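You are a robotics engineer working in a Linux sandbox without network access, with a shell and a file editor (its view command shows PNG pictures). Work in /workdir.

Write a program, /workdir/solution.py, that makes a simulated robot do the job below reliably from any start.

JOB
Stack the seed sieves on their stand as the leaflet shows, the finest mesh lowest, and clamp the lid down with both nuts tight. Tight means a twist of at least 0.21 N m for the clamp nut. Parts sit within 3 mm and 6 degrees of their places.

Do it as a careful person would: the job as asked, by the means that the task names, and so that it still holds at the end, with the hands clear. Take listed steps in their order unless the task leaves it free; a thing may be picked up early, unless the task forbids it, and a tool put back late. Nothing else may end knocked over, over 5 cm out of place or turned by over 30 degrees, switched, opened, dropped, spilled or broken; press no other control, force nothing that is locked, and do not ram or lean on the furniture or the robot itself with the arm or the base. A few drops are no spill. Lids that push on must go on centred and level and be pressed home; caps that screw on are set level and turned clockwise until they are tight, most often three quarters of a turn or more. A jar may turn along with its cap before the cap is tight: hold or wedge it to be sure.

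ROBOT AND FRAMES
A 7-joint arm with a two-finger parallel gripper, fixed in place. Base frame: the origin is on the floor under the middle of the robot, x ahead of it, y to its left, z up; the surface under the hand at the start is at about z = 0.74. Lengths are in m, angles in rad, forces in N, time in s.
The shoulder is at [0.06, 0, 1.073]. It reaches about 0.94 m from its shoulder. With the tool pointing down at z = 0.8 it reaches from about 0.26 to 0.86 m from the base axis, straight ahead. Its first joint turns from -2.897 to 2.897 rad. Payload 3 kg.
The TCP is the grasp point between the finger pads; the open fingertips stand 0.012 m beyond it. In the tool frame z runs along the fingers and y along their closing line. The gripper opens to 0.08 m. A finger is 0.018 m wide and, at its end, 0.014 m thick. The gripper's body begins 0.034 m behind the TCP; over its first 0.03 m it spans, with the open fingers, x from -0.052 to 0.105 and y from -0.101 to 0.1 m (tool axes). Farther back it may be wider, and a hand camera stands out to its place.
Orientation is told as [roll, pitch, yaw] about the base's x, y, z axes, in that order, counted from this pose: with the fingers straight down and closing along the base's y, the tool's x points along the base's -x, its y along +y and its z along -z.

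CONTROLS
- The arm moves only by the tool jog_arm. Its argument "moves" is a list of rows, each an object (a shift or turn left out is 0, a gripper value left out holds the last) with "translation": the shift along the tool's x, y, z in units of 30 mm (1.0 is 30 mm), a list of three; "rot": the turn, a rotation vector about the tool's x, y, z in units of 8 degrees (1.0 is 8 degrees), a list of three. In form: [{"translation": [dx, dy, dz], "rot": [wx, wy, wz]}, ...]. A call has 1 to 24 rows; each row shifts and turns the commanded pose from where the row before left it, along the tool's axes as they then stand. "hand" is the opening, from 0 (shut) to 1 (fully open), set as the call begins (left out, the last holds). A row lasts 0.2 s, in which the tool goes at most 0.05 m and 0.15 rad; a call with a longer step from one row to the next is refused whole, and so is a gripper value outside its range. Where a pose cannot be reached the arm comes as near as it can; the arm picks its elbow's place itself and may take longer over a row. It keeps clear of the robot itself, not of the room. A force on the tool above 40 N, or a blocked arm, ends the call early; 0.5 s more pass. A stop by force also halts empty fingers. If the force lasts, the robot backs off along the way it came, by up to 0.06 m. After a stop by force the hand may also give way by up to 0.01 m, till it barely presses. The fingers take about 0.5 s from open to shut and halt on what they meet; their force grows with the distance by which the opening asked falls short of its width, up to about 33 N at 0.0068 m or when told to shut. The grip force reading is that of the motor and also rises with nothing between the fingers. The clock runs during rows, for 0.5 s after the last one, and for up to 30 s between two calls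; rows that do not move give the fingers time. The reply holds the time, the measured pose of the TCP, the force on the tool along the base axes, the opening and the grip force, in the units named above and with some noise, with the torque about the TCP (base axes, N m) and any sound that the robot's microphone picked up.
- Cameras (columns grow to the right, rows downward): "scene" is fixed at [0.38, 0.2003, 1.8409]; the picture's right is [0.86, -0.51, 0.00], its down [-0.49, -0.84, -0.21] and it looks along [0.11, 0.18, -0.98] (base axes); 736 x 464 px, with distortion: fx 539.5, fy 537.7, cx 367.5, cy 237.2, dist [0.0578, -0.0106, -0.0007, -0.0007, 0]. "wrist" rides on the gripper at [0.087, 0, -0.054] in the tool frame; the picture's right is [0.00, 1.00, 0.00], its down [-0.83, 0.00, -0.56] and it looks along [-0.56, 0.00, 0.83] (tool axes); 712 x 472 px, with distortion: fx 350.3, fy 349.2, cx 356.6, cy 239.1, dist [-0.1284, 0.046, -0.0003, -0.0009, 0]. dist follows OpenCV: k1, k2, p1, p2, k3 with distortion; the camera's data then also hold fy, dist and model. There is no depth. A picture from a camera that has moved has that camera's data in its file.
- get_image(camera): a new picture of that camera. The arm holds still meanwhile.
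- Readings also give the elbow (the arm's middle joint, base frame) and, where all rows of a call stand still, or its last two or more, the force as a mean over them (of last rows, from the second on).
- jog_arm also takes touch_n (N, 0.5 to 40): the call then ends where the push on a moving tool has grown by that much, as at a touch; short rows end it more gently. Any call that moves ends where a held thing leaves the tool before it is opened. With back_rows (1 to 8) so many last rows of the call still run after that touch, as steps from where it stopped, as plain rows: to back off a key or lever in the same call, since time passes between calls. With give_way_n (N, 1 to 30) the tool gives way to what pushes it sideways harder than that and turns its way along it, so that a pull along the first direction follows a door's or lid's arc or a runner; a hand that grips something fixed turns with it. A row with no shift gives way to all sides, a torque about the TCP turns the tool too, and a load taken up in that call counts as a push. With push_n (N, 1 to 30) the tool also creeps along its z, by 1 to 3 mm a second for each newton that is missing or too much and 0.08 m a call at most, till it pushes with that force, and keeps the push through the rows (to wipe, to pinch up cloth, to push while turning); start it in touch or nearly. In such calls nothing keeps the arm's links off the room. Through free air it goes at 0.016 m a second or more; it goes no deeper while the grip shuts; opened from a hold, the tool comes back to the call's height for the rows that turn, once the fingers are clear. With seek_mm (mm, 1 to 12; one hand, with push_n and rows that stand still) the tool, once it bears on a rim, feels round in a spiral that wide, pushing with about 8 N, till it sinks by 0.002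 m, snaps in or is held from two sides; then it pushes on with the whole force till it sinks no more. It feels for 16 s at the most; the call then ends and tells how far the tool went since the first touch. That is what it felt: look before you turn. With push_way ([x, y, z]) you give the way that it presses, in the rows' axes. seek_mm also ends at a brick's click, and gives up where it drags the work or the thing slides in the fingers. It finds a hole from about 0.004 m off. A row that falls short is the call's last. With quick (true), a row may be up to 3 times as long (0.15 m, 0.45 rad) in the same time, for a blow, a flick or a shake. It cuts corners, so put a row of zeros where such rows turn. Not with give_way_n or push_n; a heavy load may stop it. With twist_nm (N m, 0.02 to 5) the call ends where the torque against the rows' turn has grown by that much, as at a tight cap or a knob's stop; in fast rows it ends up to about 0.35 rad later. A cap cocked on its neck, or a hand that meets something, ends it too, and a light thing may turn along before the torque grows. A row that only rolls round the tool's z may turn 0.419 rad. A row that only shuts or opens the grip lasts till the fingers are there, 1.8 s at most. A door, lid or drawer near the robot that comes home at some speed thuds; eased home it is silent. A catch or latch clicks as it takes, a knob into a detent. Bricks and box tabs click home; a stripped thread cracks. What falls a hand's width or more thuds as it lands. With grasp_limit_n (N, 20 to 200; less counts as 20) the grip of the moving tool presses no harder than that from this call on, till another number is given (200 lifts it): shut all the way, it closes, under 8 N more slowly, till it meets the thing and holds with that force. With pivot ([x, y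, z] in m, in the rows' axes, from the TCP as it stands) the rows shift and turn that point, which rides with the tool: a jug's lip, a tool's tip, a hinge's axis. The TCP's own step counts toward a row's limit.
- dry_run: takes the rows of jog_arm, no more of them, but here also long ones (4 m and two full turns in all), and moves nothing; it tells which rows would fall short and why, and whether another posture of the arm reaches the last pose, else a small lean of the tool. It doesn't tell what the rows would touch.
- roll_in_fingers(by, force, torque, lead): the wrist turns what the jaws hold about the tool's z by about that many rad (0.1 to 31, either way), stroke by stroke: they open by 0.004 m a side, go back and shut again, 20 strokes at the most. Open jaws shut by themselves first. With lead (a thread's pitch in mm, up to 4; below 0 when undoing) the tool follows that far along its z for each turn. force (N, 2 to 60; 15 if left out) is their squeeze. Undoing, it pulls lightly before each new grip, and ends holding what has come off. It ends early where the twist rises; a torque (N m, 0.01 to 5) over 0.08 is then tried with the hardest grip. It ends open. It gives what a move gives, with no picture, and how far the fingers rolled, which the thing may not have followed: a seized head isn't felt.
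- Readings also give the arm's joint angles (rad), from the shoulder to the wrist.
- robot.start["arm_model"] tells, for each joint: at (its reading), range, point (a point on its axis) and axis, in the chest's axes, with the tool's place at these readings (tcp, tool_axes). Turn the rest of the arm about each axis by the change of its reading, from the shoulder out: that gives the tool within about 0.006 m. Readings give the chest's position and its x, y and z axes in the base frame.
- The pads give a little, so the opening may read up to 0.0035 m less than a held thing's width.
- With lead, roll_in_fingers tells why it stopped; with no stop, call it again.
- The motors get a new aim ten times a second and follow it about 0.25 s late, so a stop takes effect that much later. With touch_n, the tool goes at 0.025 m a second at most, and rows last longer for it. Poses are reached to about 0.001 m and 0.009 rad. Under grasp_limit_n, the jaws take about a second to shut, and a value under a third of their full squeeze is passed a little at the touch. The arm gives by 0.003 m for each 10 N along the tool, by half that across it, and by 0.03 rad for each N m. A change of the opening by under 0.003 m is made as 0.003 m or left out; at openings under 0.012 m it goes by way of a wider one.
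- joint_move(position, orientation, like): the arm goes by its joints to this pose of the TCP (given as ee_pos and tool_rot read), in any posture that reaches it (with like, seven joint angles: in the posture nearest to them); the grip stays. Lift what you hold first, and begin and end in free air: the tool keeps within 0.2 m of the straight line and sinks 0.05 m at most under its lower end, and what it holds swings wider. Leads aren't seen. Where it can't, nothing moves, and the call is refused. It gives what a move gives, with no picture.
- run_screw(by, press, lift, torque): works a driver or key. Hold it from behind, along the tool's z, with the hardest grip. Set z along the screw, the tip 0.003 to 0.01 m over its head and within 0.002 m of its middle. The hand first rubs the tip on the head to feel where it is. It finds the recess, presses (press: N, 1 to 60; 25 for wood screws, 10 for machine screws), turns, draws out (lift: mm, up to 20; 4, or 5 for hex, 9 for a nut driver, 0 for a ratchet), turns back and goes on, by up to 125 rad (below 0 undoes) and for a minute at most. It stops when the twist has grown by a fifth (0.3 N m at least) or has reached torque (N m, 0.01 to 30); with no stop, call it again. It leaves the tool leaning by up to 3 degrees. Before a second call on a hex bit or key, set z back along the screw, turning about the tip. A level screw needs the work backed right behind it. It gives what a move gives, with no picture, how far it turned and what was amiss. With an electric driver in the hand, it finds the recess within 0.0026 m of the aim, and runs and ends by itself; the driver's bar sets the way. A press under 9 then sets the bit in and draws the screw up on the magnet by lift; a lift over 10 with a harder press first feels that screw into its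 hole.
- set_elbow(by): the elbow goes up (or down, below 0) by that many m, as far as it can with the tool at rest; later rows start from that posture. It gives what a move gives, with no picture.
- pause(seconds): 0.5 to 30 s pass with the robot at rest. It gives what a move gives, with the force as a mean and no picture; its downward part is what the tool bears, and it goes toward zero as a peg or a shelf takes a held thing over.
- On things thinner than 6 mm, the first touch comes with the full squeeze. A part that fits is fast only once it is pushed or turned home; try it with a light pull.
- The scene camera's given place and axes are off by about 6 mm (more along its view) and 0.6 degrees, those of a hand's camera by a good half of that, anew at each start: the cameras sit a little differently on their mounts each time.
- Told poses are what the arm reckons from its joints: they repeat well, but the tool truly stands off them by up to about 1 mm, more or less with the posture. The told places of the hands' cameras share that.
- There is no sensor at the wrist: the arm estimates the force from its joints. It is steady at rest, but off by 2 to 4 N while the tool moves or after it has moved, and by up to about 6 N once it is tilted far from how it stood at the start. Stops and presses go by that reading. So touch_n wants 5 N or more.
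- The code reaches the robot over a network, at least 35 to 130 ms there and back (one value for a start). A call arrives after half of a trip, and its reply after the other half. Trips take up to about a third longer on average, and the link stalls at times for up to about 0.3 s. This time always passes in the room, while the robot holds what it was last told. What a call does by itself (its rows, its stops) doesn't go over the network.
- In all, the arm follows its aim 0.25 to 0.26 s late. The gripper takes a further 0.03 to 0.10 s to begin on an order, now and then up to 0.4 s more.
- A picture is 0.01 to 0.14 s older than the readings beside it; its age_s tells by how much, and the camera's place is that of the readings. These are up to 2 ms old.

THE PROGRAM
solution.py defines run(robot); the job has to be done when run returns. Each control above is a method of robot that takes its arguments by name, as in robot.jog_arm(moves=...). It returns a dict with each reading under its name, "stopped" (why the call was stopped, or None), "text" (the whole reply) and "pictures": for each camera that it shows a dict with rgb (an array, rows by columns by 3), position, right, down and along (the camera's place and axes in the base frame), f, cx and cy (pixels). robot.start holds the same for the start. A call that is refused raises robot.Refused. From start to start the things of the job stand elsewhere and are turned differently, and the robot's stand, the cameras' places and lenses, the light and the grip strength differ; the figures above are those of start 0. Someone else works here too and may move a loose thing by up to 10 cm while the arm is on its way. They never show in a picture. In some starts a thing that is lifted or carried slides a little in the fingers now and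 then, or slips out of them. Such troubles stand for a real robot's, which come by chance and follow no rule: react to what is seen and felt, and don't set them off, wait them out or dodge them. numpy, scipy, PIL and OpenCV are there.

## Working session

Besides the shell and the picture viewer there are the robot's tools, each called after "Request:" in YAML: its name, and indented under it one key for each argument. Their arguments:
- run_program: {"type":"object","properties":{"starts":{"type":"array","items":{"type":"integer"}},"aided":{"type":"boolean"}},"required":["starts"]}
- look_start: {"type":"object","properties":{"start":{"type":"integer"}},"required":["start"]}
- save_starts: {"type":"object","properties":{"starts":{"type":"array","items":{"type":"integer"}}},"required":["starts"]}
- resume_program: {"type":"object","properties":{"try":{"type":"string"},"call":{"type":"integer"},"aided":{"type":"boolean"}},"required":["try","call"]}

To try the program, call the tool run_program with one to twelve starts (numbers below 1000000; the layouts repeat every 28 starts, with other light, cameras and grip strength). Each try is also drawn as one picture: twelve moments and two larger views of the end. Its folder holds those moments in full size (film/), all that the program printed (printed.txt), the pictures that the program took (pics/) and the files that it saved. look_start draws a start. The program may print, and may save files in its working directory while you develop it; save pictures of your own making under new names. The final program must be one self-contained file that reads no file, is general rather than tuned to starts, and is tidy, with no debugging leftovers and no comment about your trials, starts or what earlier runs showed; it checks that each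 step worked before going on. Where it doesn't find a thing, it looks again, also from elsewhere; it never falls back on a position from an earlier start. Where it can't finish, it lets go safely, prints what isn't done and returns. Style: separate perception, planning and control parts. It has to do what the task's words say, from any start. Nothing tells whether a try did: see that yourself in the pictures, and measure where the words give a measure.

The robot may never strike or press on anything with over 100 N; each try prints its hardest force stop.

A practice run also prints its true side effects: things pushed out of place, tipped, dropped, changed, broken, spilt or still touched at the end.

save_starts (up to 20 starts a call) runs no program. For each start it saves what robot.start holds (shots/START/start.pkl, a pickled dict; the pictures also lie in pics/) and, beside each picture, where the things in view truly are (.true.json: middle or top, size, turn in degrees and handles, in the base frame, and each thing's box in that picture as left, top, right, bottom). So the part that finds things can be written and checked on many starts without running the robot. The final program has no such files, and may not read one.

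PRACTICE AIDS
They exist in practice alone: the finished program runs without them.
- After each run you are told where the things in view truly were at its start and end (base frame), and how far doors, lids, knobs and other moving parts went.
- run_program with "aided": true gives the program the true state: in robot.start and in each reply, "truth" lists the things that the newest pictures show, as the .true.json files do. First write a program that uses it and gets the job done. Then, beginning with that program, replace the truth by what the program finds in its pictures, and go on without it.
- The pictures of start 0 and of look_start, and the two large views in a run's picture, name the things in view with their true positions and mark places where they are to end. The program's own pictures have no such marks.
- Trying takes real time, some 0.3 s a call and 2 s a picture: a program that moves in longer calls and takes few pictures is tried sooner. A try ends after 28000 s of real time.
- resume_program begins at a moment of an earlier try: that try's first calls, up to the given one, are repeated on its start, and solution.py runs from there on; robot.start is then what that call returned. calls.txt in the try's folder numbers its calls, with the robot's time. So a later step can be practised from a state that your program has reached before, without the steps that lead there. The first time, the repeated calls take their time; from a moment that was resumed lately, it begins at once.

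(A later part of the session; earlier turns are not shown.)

```bash
cd /workdir && cat src/f_plan.py
```

```text
# ======================================================================================
# Planning
# ======================================================================================

UPPER_ARM, FOREARM, FOREARM_KINK = 0.3266, 0.3928, 0.2117
KNUCKLE_BACK, WRIST_ASIDE = 0.207, 0.088
ROLL_MIDDLE, ROLL_RANGE = 0.785, 2.72
FINGERTIP = 0.0128
HAND = Kind('hand', (Prism(-0.16, -0.034, half=(0.033, 0.110)),
                     Prism(-0.11, -0.034, half=(0.080, 0.020), at=(0.027, 0)),
                     Prism(-0.30, -0.10, 0.050)))
# From the wrist's middle: x points along the forearm to the elbow, z along the wrist's axis.
FOREARM_SHAPE = Kind('forearm', (Prism(-0.056, 0.130, 0.052), Prism(-0.056, 0.120, half=(0.19, 0.05), at=(0.19, 0))))


@dataclass(frozen=True)
class Handling:
    """How a kind of part is taken and put in its place."""
    point: tuple      # where the TCP goes, in the part's frame
    opening: float    # of the fingers, before taking it and after letting go
    pitches: tuple    # possible turns of the tool about its closing line
    rolls: tuple      # possible turns about its x, which the part follows as the fingers shut
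    facing: float     # the tool's best turn at the stand, from the stand's x
    entry: float      # how far above its place the part begins to enter


NUT_PITCHES = (0, 0.1, -0.1, 0.2, -0.2, -0.28, 0.3, 0.4, 0.5, 0.58, 0.66, 0.74)
HANDLING = {
    **dict.fromkeys(SIEVES, Handling((0, WALL_RADIUS, 0.024), 0.018, (0, 0.2, -0.2), (0, 0.08, 0.16, 0.24, 0.32, 0.4), np.pi + 0.1, 0.006)),
    LID: Handling((0, 0, 0.026), 0.040, (0, 0.15, -0.15, 0.3, 0.45), (0,), np.pi / 2 + 0.9, 0.006),
    BAR: Handling((0, 0, 0.010), 0.042, (0,), (0,), np.pi, STUD_TOP - SHOULDER_Z),
    WASHER: Handling((0, 0, 0.007), 0.036, NUT_PITCHES, (0,), np.pi / 2, STUD_TOP - SHOULDER_Z - BAR.height),
    NUT: Handling((0, 0, 0.015), 0.040, NUT_PITCHES, (0,), np.pi / 2, 0.007),
}


@dataclass(frozen=True)
class Step:
    """A part and its place on the stand."""
    kind: Kind
    x: float
    z: float

    def __str__(self):
        return f"the {'left ' * (self.x < 0)}{'right ' * (self.x > 0)}{self.kind.name}"

    def place(self, stand):
        return stand.pose @ Pose([self.x, 0, self.z])


STEPS = (*(Step(kind, 0, BASE_TOP + i * STACK_PITCH) for i, kind in enumerate((*SIEVES, LID))),
         Step(BAR, 0, SHOULDER_Z),
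         *(Step(kind, x, STUD_TOP - HANDLING[kind].entry) for kind in (WASHER, NUT) for x in (-POST_X, POST_X)))


def stance(pose):
    """A tool pose as the arm sees it: bearing, distance, height, roll, and lean about the outward and left axes."""
    angle, lean = bearing(pose.p), swing(-UP, pose.R[:, 2])
    roll = wrap(Pose(R=turn(-lean) @ pose.R @ TOOL_DOWN).yaw - angle, ROLL_MIDDLE)
    return np.array([angle, distance_out(pose.p), pose.p[2], roll, *(lean @ turn(UP * angle))[:2]])


def tool_pose(angle, distance, height, roll=0.0, lean_x=0.0, lean_y=0.0):
    """The inverse of `stance`."""
    local = Pose([distance, 0, height], turn([lean_x, lean_y, 0]) @ turn(UP * roll) @ TOOL_DOWN)
    return upright([*SHOULDER[:2], 0], angle) @ local


def posture(model, tool, joints):
    """Joint angles near the given ones that reach the tool pose with the elbow right over the line to the wrist."""
    def miss(angles):
        pose = Pose(UP * SHOULDER[2])
        for axis, point, change in zip(model['axis'], model['point'], np.insert(angles, 2, 0) - model['at']):
            pose = pose @ Pose(point, turn(np.multiply(axis, change))) @ Pose(point).inverse()
        pose = pose @ Pose(model['tcp'], np.transpose(model['tool_axes']))
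        return np.r_[pose.p - tool.p, 0.2 * turn_vector(pose.R @ tool.R.T)]

    return np.insert(least_squares(miss, np.delete(joints, 2)).x, 2, 0)


def forearm_pose(tool):
    """Where the forearm is, with the elbow up."""
    fingers_way = tool.R[:, 2]
    knuckle = tool.p - KNUCKLE_BACK * fingers_way
    left = heading(bearing(knuckle) + np.pi / 2)
    back = unit(SHOULDER - knuckle)
    for _ in range(3):
        axis = np.cross(fingers_way, back)
        axis = unit(axis * np.sign(axis @ left) + 0.1 * left)
        wrist = knuckle + WRIST_ASIDE * unit(np.cross(axis, fingers_way))
        span = length(SHOULDER - wrist)
        rise = np.arccos(np.clip((span ** 2 + FOREARM ** 2 - UPPER_ARM ** 2) / (2 * span * FOREARM), -1, 1))
        back = turn(heading(bearing(wrist) + np.pi / 2) * (rise + FOREARM_KINK)) @ (SHOULDER - wrist) / span
    across = unit(np.cross(axis, back))
    return Pose(wrist, np.column_stack([back, across, np.cross(back, across)]))


def strain(tool):
    """0 for a pose that the arm reaches with ease, 1 at the end of its reach or of its roll."""
    forearm = forearm_pose(tool)
    span = length(forearm.p - SHOULDER)
    bent_back = -tool.R[:, 2] @ np.cross(forearm.R[:, 0], forearm.R[:, 2])
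    return max(0, (span - 0.700) / 0.0175, (0.26 - span) / 0.04, (bent_back - 0.2) / 0.25,
               (abs(stance(tool)[3] - ROLL_MIDDLE) - ROLL_RANGE) / 0.2 + 1)


class Room:
    """The free space over the table, for the hand with this opening and with what it holds."""

    def __init__(self, scene, opening, held=None, but=None):
        self.scene, self.held, self.fingers = scene, held, fingers(opening)
        self.tall = np.vstack([np.zeros((1, 3))] + [body.surface for body in scene.screens()])
        self.low = np.vstack([np.zeros((1, 3))] + [body.surface for body in scene.trays + scene.loose if body is not but])
        self.low = self.low[self.low[:, 2] > TABLE_Z + TRAY_FLOOR + 0.001]

    def tall_gap(self, tool):
        """How far the arm and its load stay from the stand and the leaflet."""
        bodies = [Body(HAND, tool), Body(self.fingers, tool), Body(FOREARM_SHAPE, forearm_pose(tool))]
        return min(body.gap(self.tall) for body in bodies + self.load(tool))

    def low_gap(self, body):
        """How far a part of the hand stays from the table and from what lies on it."""
        surface = body.surface
        surface = surface[surface[:, 2] < surface[:, 2].min() + TRAY_FLOOR]
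        height = (surface - self.scene.on_ground(surface))[:, 2].min()
        return height if height > 0.08 else min(height, body.gap(self.low))

    def load(self, tool):
        return [Body(self.held.kind, tool @ self.held.pose)] if self.held else []

    def gap(self, tool):
        bodies = [Body(HAND, tool), Body(self.fingers, tool), *self.load(tool)]
        return min(self.tall_gap(tool), *(2 * self.low_gap(body) for body in bodies))


def shortfall(gap, wanted):
    """A cost that is 0 for the wanted gap and 1 at a touch, and grows fast beyond."""
    return max(0, 1 - gap / wanted) ** 3


def choose_grasp(body, scene, avoid=()):
    """The best tool pose to take a part with, and the part's pose in the shut hand; None if there is none.

    Poses like those in `avoid` have failed before and count as worse.
    """
    kind, how = body.kind, HANDLING[body.kind]
    room, shut = Room(scene, how.opening, but=body), fingers(kind.grip)
    spins = np.arange(0, 2 * np.pi, np.pi / 18) + bearing(body.pose.p) - body.pose.yaw if kind.patch else (0, np.pi)
    options = []
    for spin, pitch, roll, raised in product(spins, how.pitches, how.rolls, (0, 0.003, 0.006)):
        hold = upright(UP * raised, spin) @ Pose(how.point, turn([0, pitch, 0]) @ TOOL_DOWN)
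        tool = body.pose @ hold @ Pose(R=turn([roll, 0, 0]))
        lean = np.arccos(min(1, -tool.R[2, 2]))
        twist = wrap(Pose(R=tool.R @ TOOL_DOWN).yaw - bearing(tool.p), ROLL_MIDDLE) - (how.facing - np.pi / 2)
        cost = 0.5 * lean + abs(pitch) * (0.3 + 20 * kind.radius) + 0.03 * abs(twist) + 40 * raised
        cost += sum(0.3 for other in avoid if length(turn_vector(other.R.T @ tool.R)) < 0.3)
        options.append((cost, tool, hold))
    best_cost, best = np.inf, None
    for cost, tool, hold in sorted(options, key=lambda option: option[0]):
        if cost >= best_cost:
            break
        effort = strain(tool)
        if effort > 1:
            continue
        tall, low = room.tall_gap(tool), room.low_gap(Body(HAND, tool))
        if tall < 0.002 or low < 0:
            continue
        tips = min(room.low_gap(Body(pair, tool)) for pair in (room.fingers, shut))
        cost += 0.3 * effort ** 2 + 2 * shortfall(tall, 0.035) + shortfall(low, 0.012) + 0.6 * shortfall(tips, 0.004)
        if tips > -0.001 and cost < best_cost:
            best_cost, best = cost, (tool, hold.inverse())
    return best


def tool_at_place(place, held, yaw):
    """The tool pose that brings the held part to its place; `yaw` is the tool's turn from the place's x."""
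    hold = held.pose.inverse()
    spin = yaw - (np.arctan2(hold.R[1, 1], hold.R[0, 1]) - np.pi / 2)
    if not held.kind.patch:
        spin = np.pi * round(spin / np.pi)
    return place @ upright((0, 0, 0), spin) @ hold


def choose_placing(step, held, scene):
    """The best turn of the tool for putting the held part in its place, or None."""
    how = HANDLING[held.kind]
    room, options = Room(scene, how.opening), []
    for change in np.arange(-np.pi, np.pi, np.pi / 24) if held.kind.patch else (0, -np.pi):
        tool = tool_at_place(step.place(scene.stand), held, how.facing + change)
        gap = min(body.gap(room.tall) for body in (Body(HAND, tool), Body(FOREARM_SHAPE, forearm_pose(tool))))
        effort = max(strain(tool), strain(tool.shifted(UP * 0.06)))
        if gap > 0.004 and effort < 1:
            options.append((0.3 * abs(change) + effort + 2 * shortfall(gap, 0.02), how.facing + change))
    return min(options)[1] if options else None


def stance_steps(start, end, step):
    """Tool poses from one stance to another, about `step` apart."""
    change = end - start
    shift = length([change[0] * max(start[1], end[1]), *change[1:3]])
    turning = max(abs(change[0] + change[3]), abs(change[3])) + length(change[4:])
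    count = int(np.ceil(max(shift, 0.33 * turning) / step - 1e-6))
    return [tool_pose(*(start + change * (i + 1) / count)) for i in range(count)]


def choose_route(start, goal, room):
    """A short, free way between two tool poses: legs of (stance, stance, least gap); None if there is none."""
    first, last = stance(start), stance(goal)
    least = min(0.010, room.gap(start) - 0.002, room.gap(goal) - 0.002)
    most = max(1, strain(start), strain(goal))
    top = max(first[2], last[2])
    checked = {}

    def check(a, b):
        key = (*a, *b)
        if key not in checked:
            gaps = []
            for pose in stance_steps(a, b, 0.02):
                gaps.append(room.gap(pose) if strain(pose) <= most else -1)
                if gaps[-1] < least:
                    break
            checked[key] = min(gaps), sum(0.3 * shortfall(gap, 0.04) for gap in gaps)
        return checked[key]

    routes = [[first, last]]
    for height, distance in product([top] + [z for z in (0.86, 0.93, 1.0, 1.06, 1.12) if z > top + 0.01], (1, 0.75, 0.5, 0.42, 0.35)):
        above = [np.r_[end[:2], height, end[3:]] for end in (first, last)]
        inward = [np.r_[end[0], distance, height, end[3], 0, 0] if end[1] > distance else end for end in above]
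        routes.append([first, above[0], *inward, above[1], last])
        routes.append([first, *inward, last])
    routes = [[(a, b) for a, b in zip(route, route[1:]) if length(a - b) > 1e-5] for route in routes]
    costs = [sum(0.05 + 0.02 * len(stance_steps(*leg, 0.02)) for leg in legs) for legs in routes]
    best_cost, best = np.inf, None
    for i in np.argsort(costs):
        cost, legs = costs[i], []
        for a, b in routes[i]:
            if cost >= best_cost:
                break
            gap, closeness = check(a, b)
            cost += closeness if gap >= least else np.inf
            legs.append((a, b, gap))
        if cost < best_cost:
            best_cost, best = cost, legs
    return best
```

```bash
cd /workdir && cat src/g_control.py dev/dbg.py dev/rl.py dev/ed.py
```

```text
# ======================================================================================
# Control
# ======================================================================================

class Trouble(Exception):
    """A step did not go as planned; a fresh look and another attempt may mend it."""


class Arm:
    """Moves the tool to poses in the base frame and keeps the latest readings."""

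    def __init__(self, robot):
        self.robot, self.camera = robot, Camera()
        self.read(robot.start)
        self.aim = self.pose

    def read(self, reply):
        self.pose = Pose(reply['ee_pos'], Rotation.from_euler('xyz', reply['tool_rot']).as_matrix() @ TOOL_DOWN)
        self.width, self.joints, self.stopped = reply['width'], reply['joint angles'], reply['stopped']

    def look(self):
        return View(self.robot.get_image(camera='wrist')['pictures']['wrist'], self.camera, self.width)

    def follow(self, poses, **options):
        """Jog through the poses, a row for each; tell whether the last one was reached."""
        for first in range(0, len(poses), 24):
            path = [self.aim, *poses[first:first + 24]]
            steps = [a.inverse() @ b for a, b in zip(path, path[1:])]
            rows = [{'translation': (step.p / 0.03).tolist(), 'rot': (np.degrees(turn_vector(step.R)) / 8).tolist()}
                    for step in steps]
            self.read(self.robot.jog_arm(moves=rows, **options))
            self.aim = path[-1]
            if self.stopped:
                self.aim = self.aim_after_stop(path)
                return False
        return True

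    def aim_after_stop(self, path):
        """After a stop the commanded pose lies on the path, as far along as the tool got."""
        passed = [a.towards(b, share) for a, b in zip(path, path[1:]) for share in np.linspace(0, 1, 21)]
        nearest = min(passed, key=self.pose.apart)
        return nearest if self.pose.apart(nearest) < 0.005 else self.pose

    def move(self, goal, step=0.015, **options):
        """Go straight to a nearby pose; tell whether it was reached."""
        count = 1 + int(max(length(goal.p - self.aim.p) / step, length(turn_vector(goal.R.T @ self.aim.R)) / 0.08))
        return self.follow([self.aim.towards(goal, (i + 1) / count) for i in range(count)], **options)

    def feel(self, goal):
        """Creep to a pose till something is touched; tell whether something was."""
        return not self.move(goal, step=0.002, touch_n=6)

    def rise(self, by):
        return self.move(self.aim.shifted(UP * by), step=0.008)

    def travel(self, goal, room):
        """Go to a pose by a free way; slowly and feeling for touches where the way is narrow."""
        legs = choose_route(self.aim, goal, room)
        if legs is None:
            raise Trouble('there is no free way for the arm')
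        for start, end, gap in legs:
            options = {'touch_n': 12} if gap < 0.012 else {}
            if not self.follow(stance_steps(start, end, 0.02 if room.held or gap < 0.025 else 0.04), **options):
                raise Trouble(f'the arm was stopped on its way ({self.stopped})')
            if abs(self.joints[2]) > 0.08 and room.gap(self.aim) > 0.02:
                self.settle()

    def grip(self, opening):
        self.follow([self.aim] * 4, hand=opening / 0.08)

    def settle(self):
        """With the tool where it is, bring the elbow back up and make the robot's commanded pose equal the aim."""
        like = posture(self.robot.start['arm_model'], self.aim, self.joints)
        if abs(like - self.joints).max() < 1.0:
            orientation = Rotation.from_matrix(self.aim.R @ TOOL_DOWN).as_euler('xyz')
            with suppress(self.robot.Refused):
                self.read(self.robot.joint_move(position=self.aim.p.tolist(), orientation=orientation.tolist(),
                                                like=like.tolist()))


class Job:
    """The job's steps, each of them checked, and what to do when one fails."""

    ATTEMPTS = 7
    LOOK_HEIGHT = 1.06
    TORQUE = 0.33
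    # Places to look from: bearing from the stand, distance from the shoulder, roll.
    OUTLOOKS = ((-0.2, 0.64, -1.2), (0, 0.44, 0), (0.2, 0.64, 1.5))
    SPARE_OUTLOOKS = ((0.55, 0.66, 0), (0, 0.70, 3.1), (-0.55, 0.66, 0), (-0.6, 0.5, -1.5), (0.6, 0.5, 1.5))

    def __init__(self, robot):
        self.arm, self.scene = Arm(robot), Scene()
        self.to_do = list(STEPS)
        self.held = None

    # ---- looking ----

    def room(self, but=None):
        return Room(self.scene, self.arm.width, self.held, but)

    def look_from(self, angle, distance, roll):
        self.arm.travel(tool_pose(angle, distance, self.LOOK_HEIGHT, roll), self.room())
        return self.arm.look()

    def look_round(self, outlooks):
        ahead = bearing(self.scene.stand.pose.p)
        return [self.look_from(ahead + angle, distance, roll) for angle, distance, roll in outlooks]

    def survey(self):
        """Find the stand, calibrate the camera, and find everything else."""
        arm, scene = self.arm, self.scene
        views = [View(arm.robot.start['pictures']['wrist'], arm.camera, arm.width)]
        arm.move(arm.aim.at_height(1.12), step=0.03, hand=1.0)
        ahead = bearing(arm.aim.p)
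        for angle in (0, -0.7, 0.7, -1.4, 1.4):
            if angle:
                views.append(self.look_from(ahead + angle, 0.42, 0))
            balance(arm.camera, views)
            if scene.find_stand(views[-1:]):
                break
        else:
            raise Trouble('the stand is nowhere to be seen')
        views = views[-1:] + self.look_round((*self.OUTLOOKS, (0, distance_out(scene.stand.pose.p), 1.5)))
        balance(arm.camera, views)
        if not calibrate(arm.camera, views) or not scene.track_stand(views[1:]):
            raise Trouble('the stand cannot be made out')
        scene.find_surroundings(views[1:])
        scene.find_parts([step.kind for step in self.to_do], views[1:])

    def search(self, kind):
        """Look over the table anew, and from further places till a part of this kind is seen."""
        self.arm.travel(tool_pose(*stance(self.arm.aim)[:1], 0.5, self.LOOK_HEIGHT), self.room())
        self.arm.grip(0.08)
        views = self.look_round(self.OUTLOOKS)
        if not self.scene.track_stand(views):
            raise Trouble('the stand cannot be made out')
        for outlook in (*self.SPARE_OUTLOOKS, None):
            self.scene.find_parts([step.kind for step in self.to_do], views)
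            if self.scene.lying(kind) or not outlook:
                break
            views += self.look_round([outlook])

    # ---- taking a part ----

    def plan_grasp(self, part):
        grasp = choose_grasp(part, self.scene)
        if grasp is None:
            raise Trouble(f'the {part.kind.name} lies where the hand cannot take it')
        return grasp

    def fetch(self, kind):
        """Take a part from the table."""
        arm, scene, how = self.arm, self.scene, HANDLING[kind]
        if not scene.lying(kind):
            raise Trouble(f'no {kind.name} is to be seen')
        part, views = scene.lying(kind)[0], []
        for height in (0.14, 0.05):
            tool, _ = self.plan_grasp(part)
            arm.travel(tool.shifted(UP * height), self.room(part))
            if not views:
                arm.grip(0.06)
            views.append(arm.look())
            if not scene.track_part(part, views):
                raise Trouble(f'the {kind.name} is no longer where it was')
        tool, hold = self.plan_grasp(part)
        arm.grip(how.opening)
        arm.travel(tool.shifted(UP * 0.045), self.room(part))
        arm.move(tool.shifted(UP * 0.006), touch_n=7) and arm.feel(tool)
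        if arm.pose.p[2] > tool.p[2] + 0.003:
            raise Trouble(f'the fingers met something above the {kind.name}')
        arm.grip(0)
        if abs(arm.width - kind.grip) > 0.0025:
            raise Trouble(f'the fingers did not shut on the {kind.name}')
        scene.loose.remove(part)
        slack = (tool.p - arm.pose.p) @ arm.pose.R * (1, 0, 1)
        self.held = Body(kind, hold.shifted(slack))
        arm.rise(0.05)
        self.check_hold(arm.look())

    def check_hold(self, view):
        """See how the part now lies in the fingers."""
        kind = self.held.kind
        if abs(self.arm.width - kind.grip) > 0.0025:
            raise Trouble(f'the {kind.name} has left the fingers')
        self.held = in_hand(self.held, view, self.scene.screens())
        view.hand.append(Body(kind, view.tool @ self.held.pose))

    # ---- putting a part on the stand ----

    def install(self, step):
        """Put the held part in its place and let go of it."""
        arm, scene, how = self.arm, self.scene, HANDLING[step.kind]
        yaw = choose_placing(step, self.held, scene)
        if yaw is None:
            raise Trouble(f'{step} lies too crooked in the fingers')

        def over(height):
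            return tool_at_place(step.place(scene.stand), self.held, yaw).shifted(UP * height)

        away = scene.stand.pose.R[:, 1]
        hover, views = how.entry + 0.012, []
        before = {BAR: 0.05 * UP - 0.045 * away, LID: 0.03 * UP, **dict.fromkeys(SIEVES, -0.09 * away)}
        before = before.get(step.kind, 0.02 * UP - 0.05 * over(0).R[:, 0] * (1, 1, 0))
        for offset in (before, 0):
            arm.travel(over(hover).shifted(offset), self.room())
            views.append(arm.look())
            self.check_hold(views[-1])
            if step.kind is BAR and len(views) > 1:
                break
            if not scene.refit_stand(views, (step.x, 0, step.z + how.entry)):
                raise Trouble('the stand is no longer where it was')
        seated = max(0, FINGERTIP - self.held.pose.p[2]) if step.kind is WASHER else 0
        for offset in SEARCH_PATTERN:
            arm.move(over(how.entry + 0.003).shifted(offset), step=0.004)
            touched = arm.feel(over(seated - 0.004).shifted(offset))
            if not touched or arm.pose.p[2] < over(seated + 0.003).p[2]:
                break
        else:
            raise Trouble(f'{step} does not go home')
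        arm.grip(how.opening)
        self.held = None
        arm.rise(0.04)
        if not scene.in_place(step, [arm.look()]):
            raise Trouble(f'{step} does not sit in its place')

    def tighten(self, step):
        """Run a nut down its stud till it is tight."""
        arm = self.arm
        for height in (0.0150, 0.0115, 0.009, 0.009):
            tool = step.place(self.scene.stand) @ upright(UP * height, np.pi / 2) @ Pose(R=TOOL_DOWN)
            arm.move(tool.shifted(UP * 0.03))
            arm.move(tool, touch_n=7)
            arm.read(arm.robot.roll_in_fingers(by=18, force=20, torque=self.TORQUE, lead=1.25))
            arm.aim = arm.pose
            stopped = arm.stopped
            arm.rise(0.03)
            if stopped:
                return
        raise Trouble(f'{step} does not come tight')

    def run(self):
        self.survey()
        for step in STEPS:
            if not self.scene.lying(step.kind):
                self.search(step.kind)
            self.fetch(step.kind)
            self.install(step)
            if step.kind is NUT:
                self.tighten(step)
            self.scene.mount(step.kind, step.x, step.z)
            self.to_do.remove(step)


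SEARCH_PATTERN = [np.zeros(3)] + [radius * heading(angle) for radius in (0.0008, 0.0016) for angle in np.arange(6) * np.pi / 3]


def run(robot):
    Job(robot).run()


# ---- development wrapper ----
import time as _time, pickle as _pk, traceback as _tb, sys as _sys
np.set_printoptions(suppress=True, linewidth=200)
_mm = lambda x: np.round(np.asarray(x) * 1e3, 1)
_N = {'stand': 'sieve stand', 'lid': 'sieve lid', 'washer': 'steel washer', 'nut': 'clamp nut', 'parts tray': 'clamp parts tray', 'leaflet': 'sieve leaflet'}
_S = dict(n=0, truth=[], t=0, fits=[], views={}, calls=[])
class _Spy:
    def __init__(s, r): s._r = r; s.start = r.start; s.Refused = r.Refused; _S['truth'] = r.start.get('truth') or []
    def __getattr__(s, name):
        f = getattr(s._r, name)
        def call(**k):
            _S['n'] += 1
            d = f(**k)
            if name == 'get_image': _S['truth'] = d.get('truth') or []
            _S['t'] = d.get('time', _S['t'])
            _S['calls'].append((_S['n'], name, {a: (len(b) if a == 'moves' else b) for a, b in k.items()}, {a: b for a, b in d.items() if a not in ('pictures', 'arm_model')}))
            extra = [l for l in d['text'].split('\n') if l.split(':')[0] not in ('time', 'ee_pos', 'tool_rot', 'ft_force', 'torque', 'width', 'grasp_force', 'joint angles', 'elbow', 'chest position', 'chest axes', 'mean force', 'stops so far', "joints allow a turn about the tool's z of")]
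            extra = ' | '.join(extra).replace("the force on the tool changed by as much as was asked; the commanded pose now lies on the row's line, as far along as the tool got", 'touch')
            if name != 'get_image' and (extra.strip() and not (k.get('touch_n') == 6 and extra.endswith(': touch')) or name not in ('jog_arm', 'joint_move') or k.get('hand') == 0): _p(name, _mm(d.get('ee_pos', 0)), 'w', _mm(d.get('width', 0)), 'F', d.get('ft_force'), extra)
            return d
        return call
def _p(*a): print(f"[{_S['n']} {_S['t']:.0f}s]", *a)
def _true(body):
    T = _S['truth']; T = T['things'] if isinstance(T, dict) else T
    T = [x for x in T if x['name'] == _N.get(body.kind.name, body.kind.name)]
    if not T: return ''
    c = body.pose.out(UP * (0.106 if body.kind.name == 'stand' else body.kind.height / 2))
    x = min(T, key=lambda x: length(c - x['centre']))
    return f"ERR {_mm(c - x['centre'])} tilt {np.degrees(body.pose.tilt):.0f}|{x['tilt']}"
_vi = View.__init__
def _view_init(s, picture, camera, opening):
    _vi(s, picture, camera, opening); s.n = _S['n']
    _S['views'][s.n] = dict(pic={**{k: v for k, v in picture.items() if k != 'rgb'}, 'png': cv2.imencode('.png', np.asarray(picture['rgb'], np.uint8))[1].tobytes()}, opening=opening, truth=_S['truth']); _S['cam'] = camera
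View.__init__ = _view_init
def _ser(b): return (b.kind.name, len(b.kind.solids), b.pose.p.tolist(), b.pose.R.tolist(), b.match)
_fit = fit
def fit(body, views, spread, screens=(), frame=None, tries=1500):
    r = _fit(body, views, spread, screens, frame, tries)
    f = _sys._getframe(1)
    while f.f_code.co_name.startswith('<'): f = f.f_back
    who = f.f_code.co_name
    if who not in ('detect', 'settle_on_pads'):
        _S['fits'].append(dict(n=_S['n'], who=who, start=_ser(body), end=_ser(r), views=[v.n for v in views], screens=[_ser(b) for b in screens], spread=list(spread)))
        R = frame.R if frame else np.eye(3)
        if who not in ('find_stand', 'find_surroundings') or r.match > .2:
            _p(f"  f{len(_S['fits'])-1} {who} {body.kind.name} m{r.match:.2f} d{_mm((r.pose.p - body.pose.p) @ R)} r{_mm(turn_vector(r.pose.R @ body.pose.R.T) @ R).round()}", _true(r))
    return r
def _trace(cls, name, show=lambda s, r, *a: ''):
    f = getattr(cls, name, None)
    if f is None: return
    def g(s, *a, **k):
        if cls is Job: _p(name.upper(), *[getattr(x, 'name', None) or (str(x) if isinstance(x, Step) else '') for x in a])
        try: r = f(s, *a, **k)
        except Trouble as e:
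            if not getattr(e, 'told', 0): _p('TROUBLE', e); e.told = 1
            raise
        t = show(s, r, *a)
        if t: _p(' ', name, t)
        return r
    setattr(cls, name, g)
for _n in ('survey', 'search', 'fetch', 'install', 'tighten', 'recover', 'put_down', 'retire'): _trace(Job, _n)
_trace(Scene, 'find_parts', lambda s, r, *a: '; '.join(f'{b.kind.name[:4]} {b.match:.2f} {_mm(b.pose.p).round()}' for b in s.loose))
_fe = Arm.feel
def _feel(s, goal, *a, **k):
    e = s.pose.p - s.aim.p; r = _fe(s, goal, *a, **k); _p('  feel: before', _mm(e), 'end-goal', _mm(s.pose.p - goal.p), _mm(turn_vector(s.pose.R @ goal.R.T)).round(), 'j3', s.joints[2], r); return r
Arm.feel = _feel
_cg = choose_grasp
def choose_grasp(*a, **k):
    r = _cg(*a, **k); _p('  grasp', r and (stance(r[0]).round(3), 'z', float(_mm(r[1].inverse().p[2])))); return r
_run = run
def run(robot):
    t = _time.process_time()
    try: globals().get('experiment', _run)(_Spy(robot))
    except Exception: print(_tb.format_exc()[-900:])
    _p('END cpu', round(_time.process_time() - t), 'pics', len(_S['views']))
    c = _S.pop('cam', None) or Camera(); _S['mount'] = (c.mount.p.tolist(), c.mount.R.tolist()); _S['gains'] = c.gains.tolist()
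    _pk.dump(_S, open('log.pkl', 'wb'))
from lib import *
KINDS={k.name:k for k in (STAND,*SIEVES,LID,BAR,WASHER,NUT,LEAFLET,SIEVE_TRAY,PARTS_TRAY)}
class Log:
    def __init__(s,n):
        import os
        f=f'/workdir/data/{n}.pkl'
        if not os.path.exists(f): os.system(f"cp /workdir/runs/{n.replace('_','_start')}/log.pkl {f}")
        s.d=pickle.load(open(f,'rb')); s.cam=Camera(); s.cam.mount=Pose(*s.d['mount']); s.cam.gains=np.float32(s.d['gains']); s.fits=s.d['fits']; s.calls=s.d['calls']; s.c={}
    def view(s,n):
        if n not in s.c:
            v=s.d['views'][n]; p=dict(v['pic']); p['rgb']=cv2.imdecode(np.frombuffer(p['png'],np.uint8),1); s.c[n]=View(p,s.cam,v['opening']); s.c[n].rgb=p['rgb']; s.c[n].truth=v['truth']; s.c[n].n=n
        return s.c[n]
    def body(s,b):
        B=Body(KINDS.get(b[0]),Pose(b[2],b[3]),b[4])
        if b[0]=='stack':
            sc=Scene(); sc.stand=B
            for st in STEPS:
                if not sc.stack or len(sc.stack.solids)<b[1]: sc.mount(st.kind,st.x,st.z)
            B.kind=sc.stack
        return B
    def show(s,ids,cols=3,size=480,gain=1.4):
        T=[]
        for i in ids:
            f=s.fits[i]; T.append(tile(s.view(f['views'][-1]),[s.body(f['end'])],[s.body(b) for b in f['screens']],size=size,label=f"f{i} {f['who']} {f['end'][0]} {f['end'][4]:.2f}",gain=gain))
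        sheet(T,cols)
    def pics(s,ns,cols=2,k=1):
        T=[cv2.resize(s.view(n).rgb[...,::-1],None,fx=k,fy=k,interpolation=cv2.INTER_AREA) for n in ns]
        for t,n in zip(T,ns): cv2.putText(t,str(n),(3,14),0,.5,(0,255,255),1)
        sheet(T,cols)
class F:
    def __init__(s,n): s.n='/workdir/src/'+n; s.s=open(s.n).read()
    def rep(s,a,b):
        assert s.s.count(a)==1,(s.s.count(a),a); s.s=s.s.replace(a,b); s.save(); return s
    def cut(s,a,b,new):
        assert s.s.count(a)==1,(s.s.count(a),a); i=s.s.index(a); j=s.s.index(b,i+1) if b else len(s.s); s.s=s.s[:i]+new+s.s[j:]; s.save(); return s
    def save(s): open(s.n,'w').write(s.s)
```

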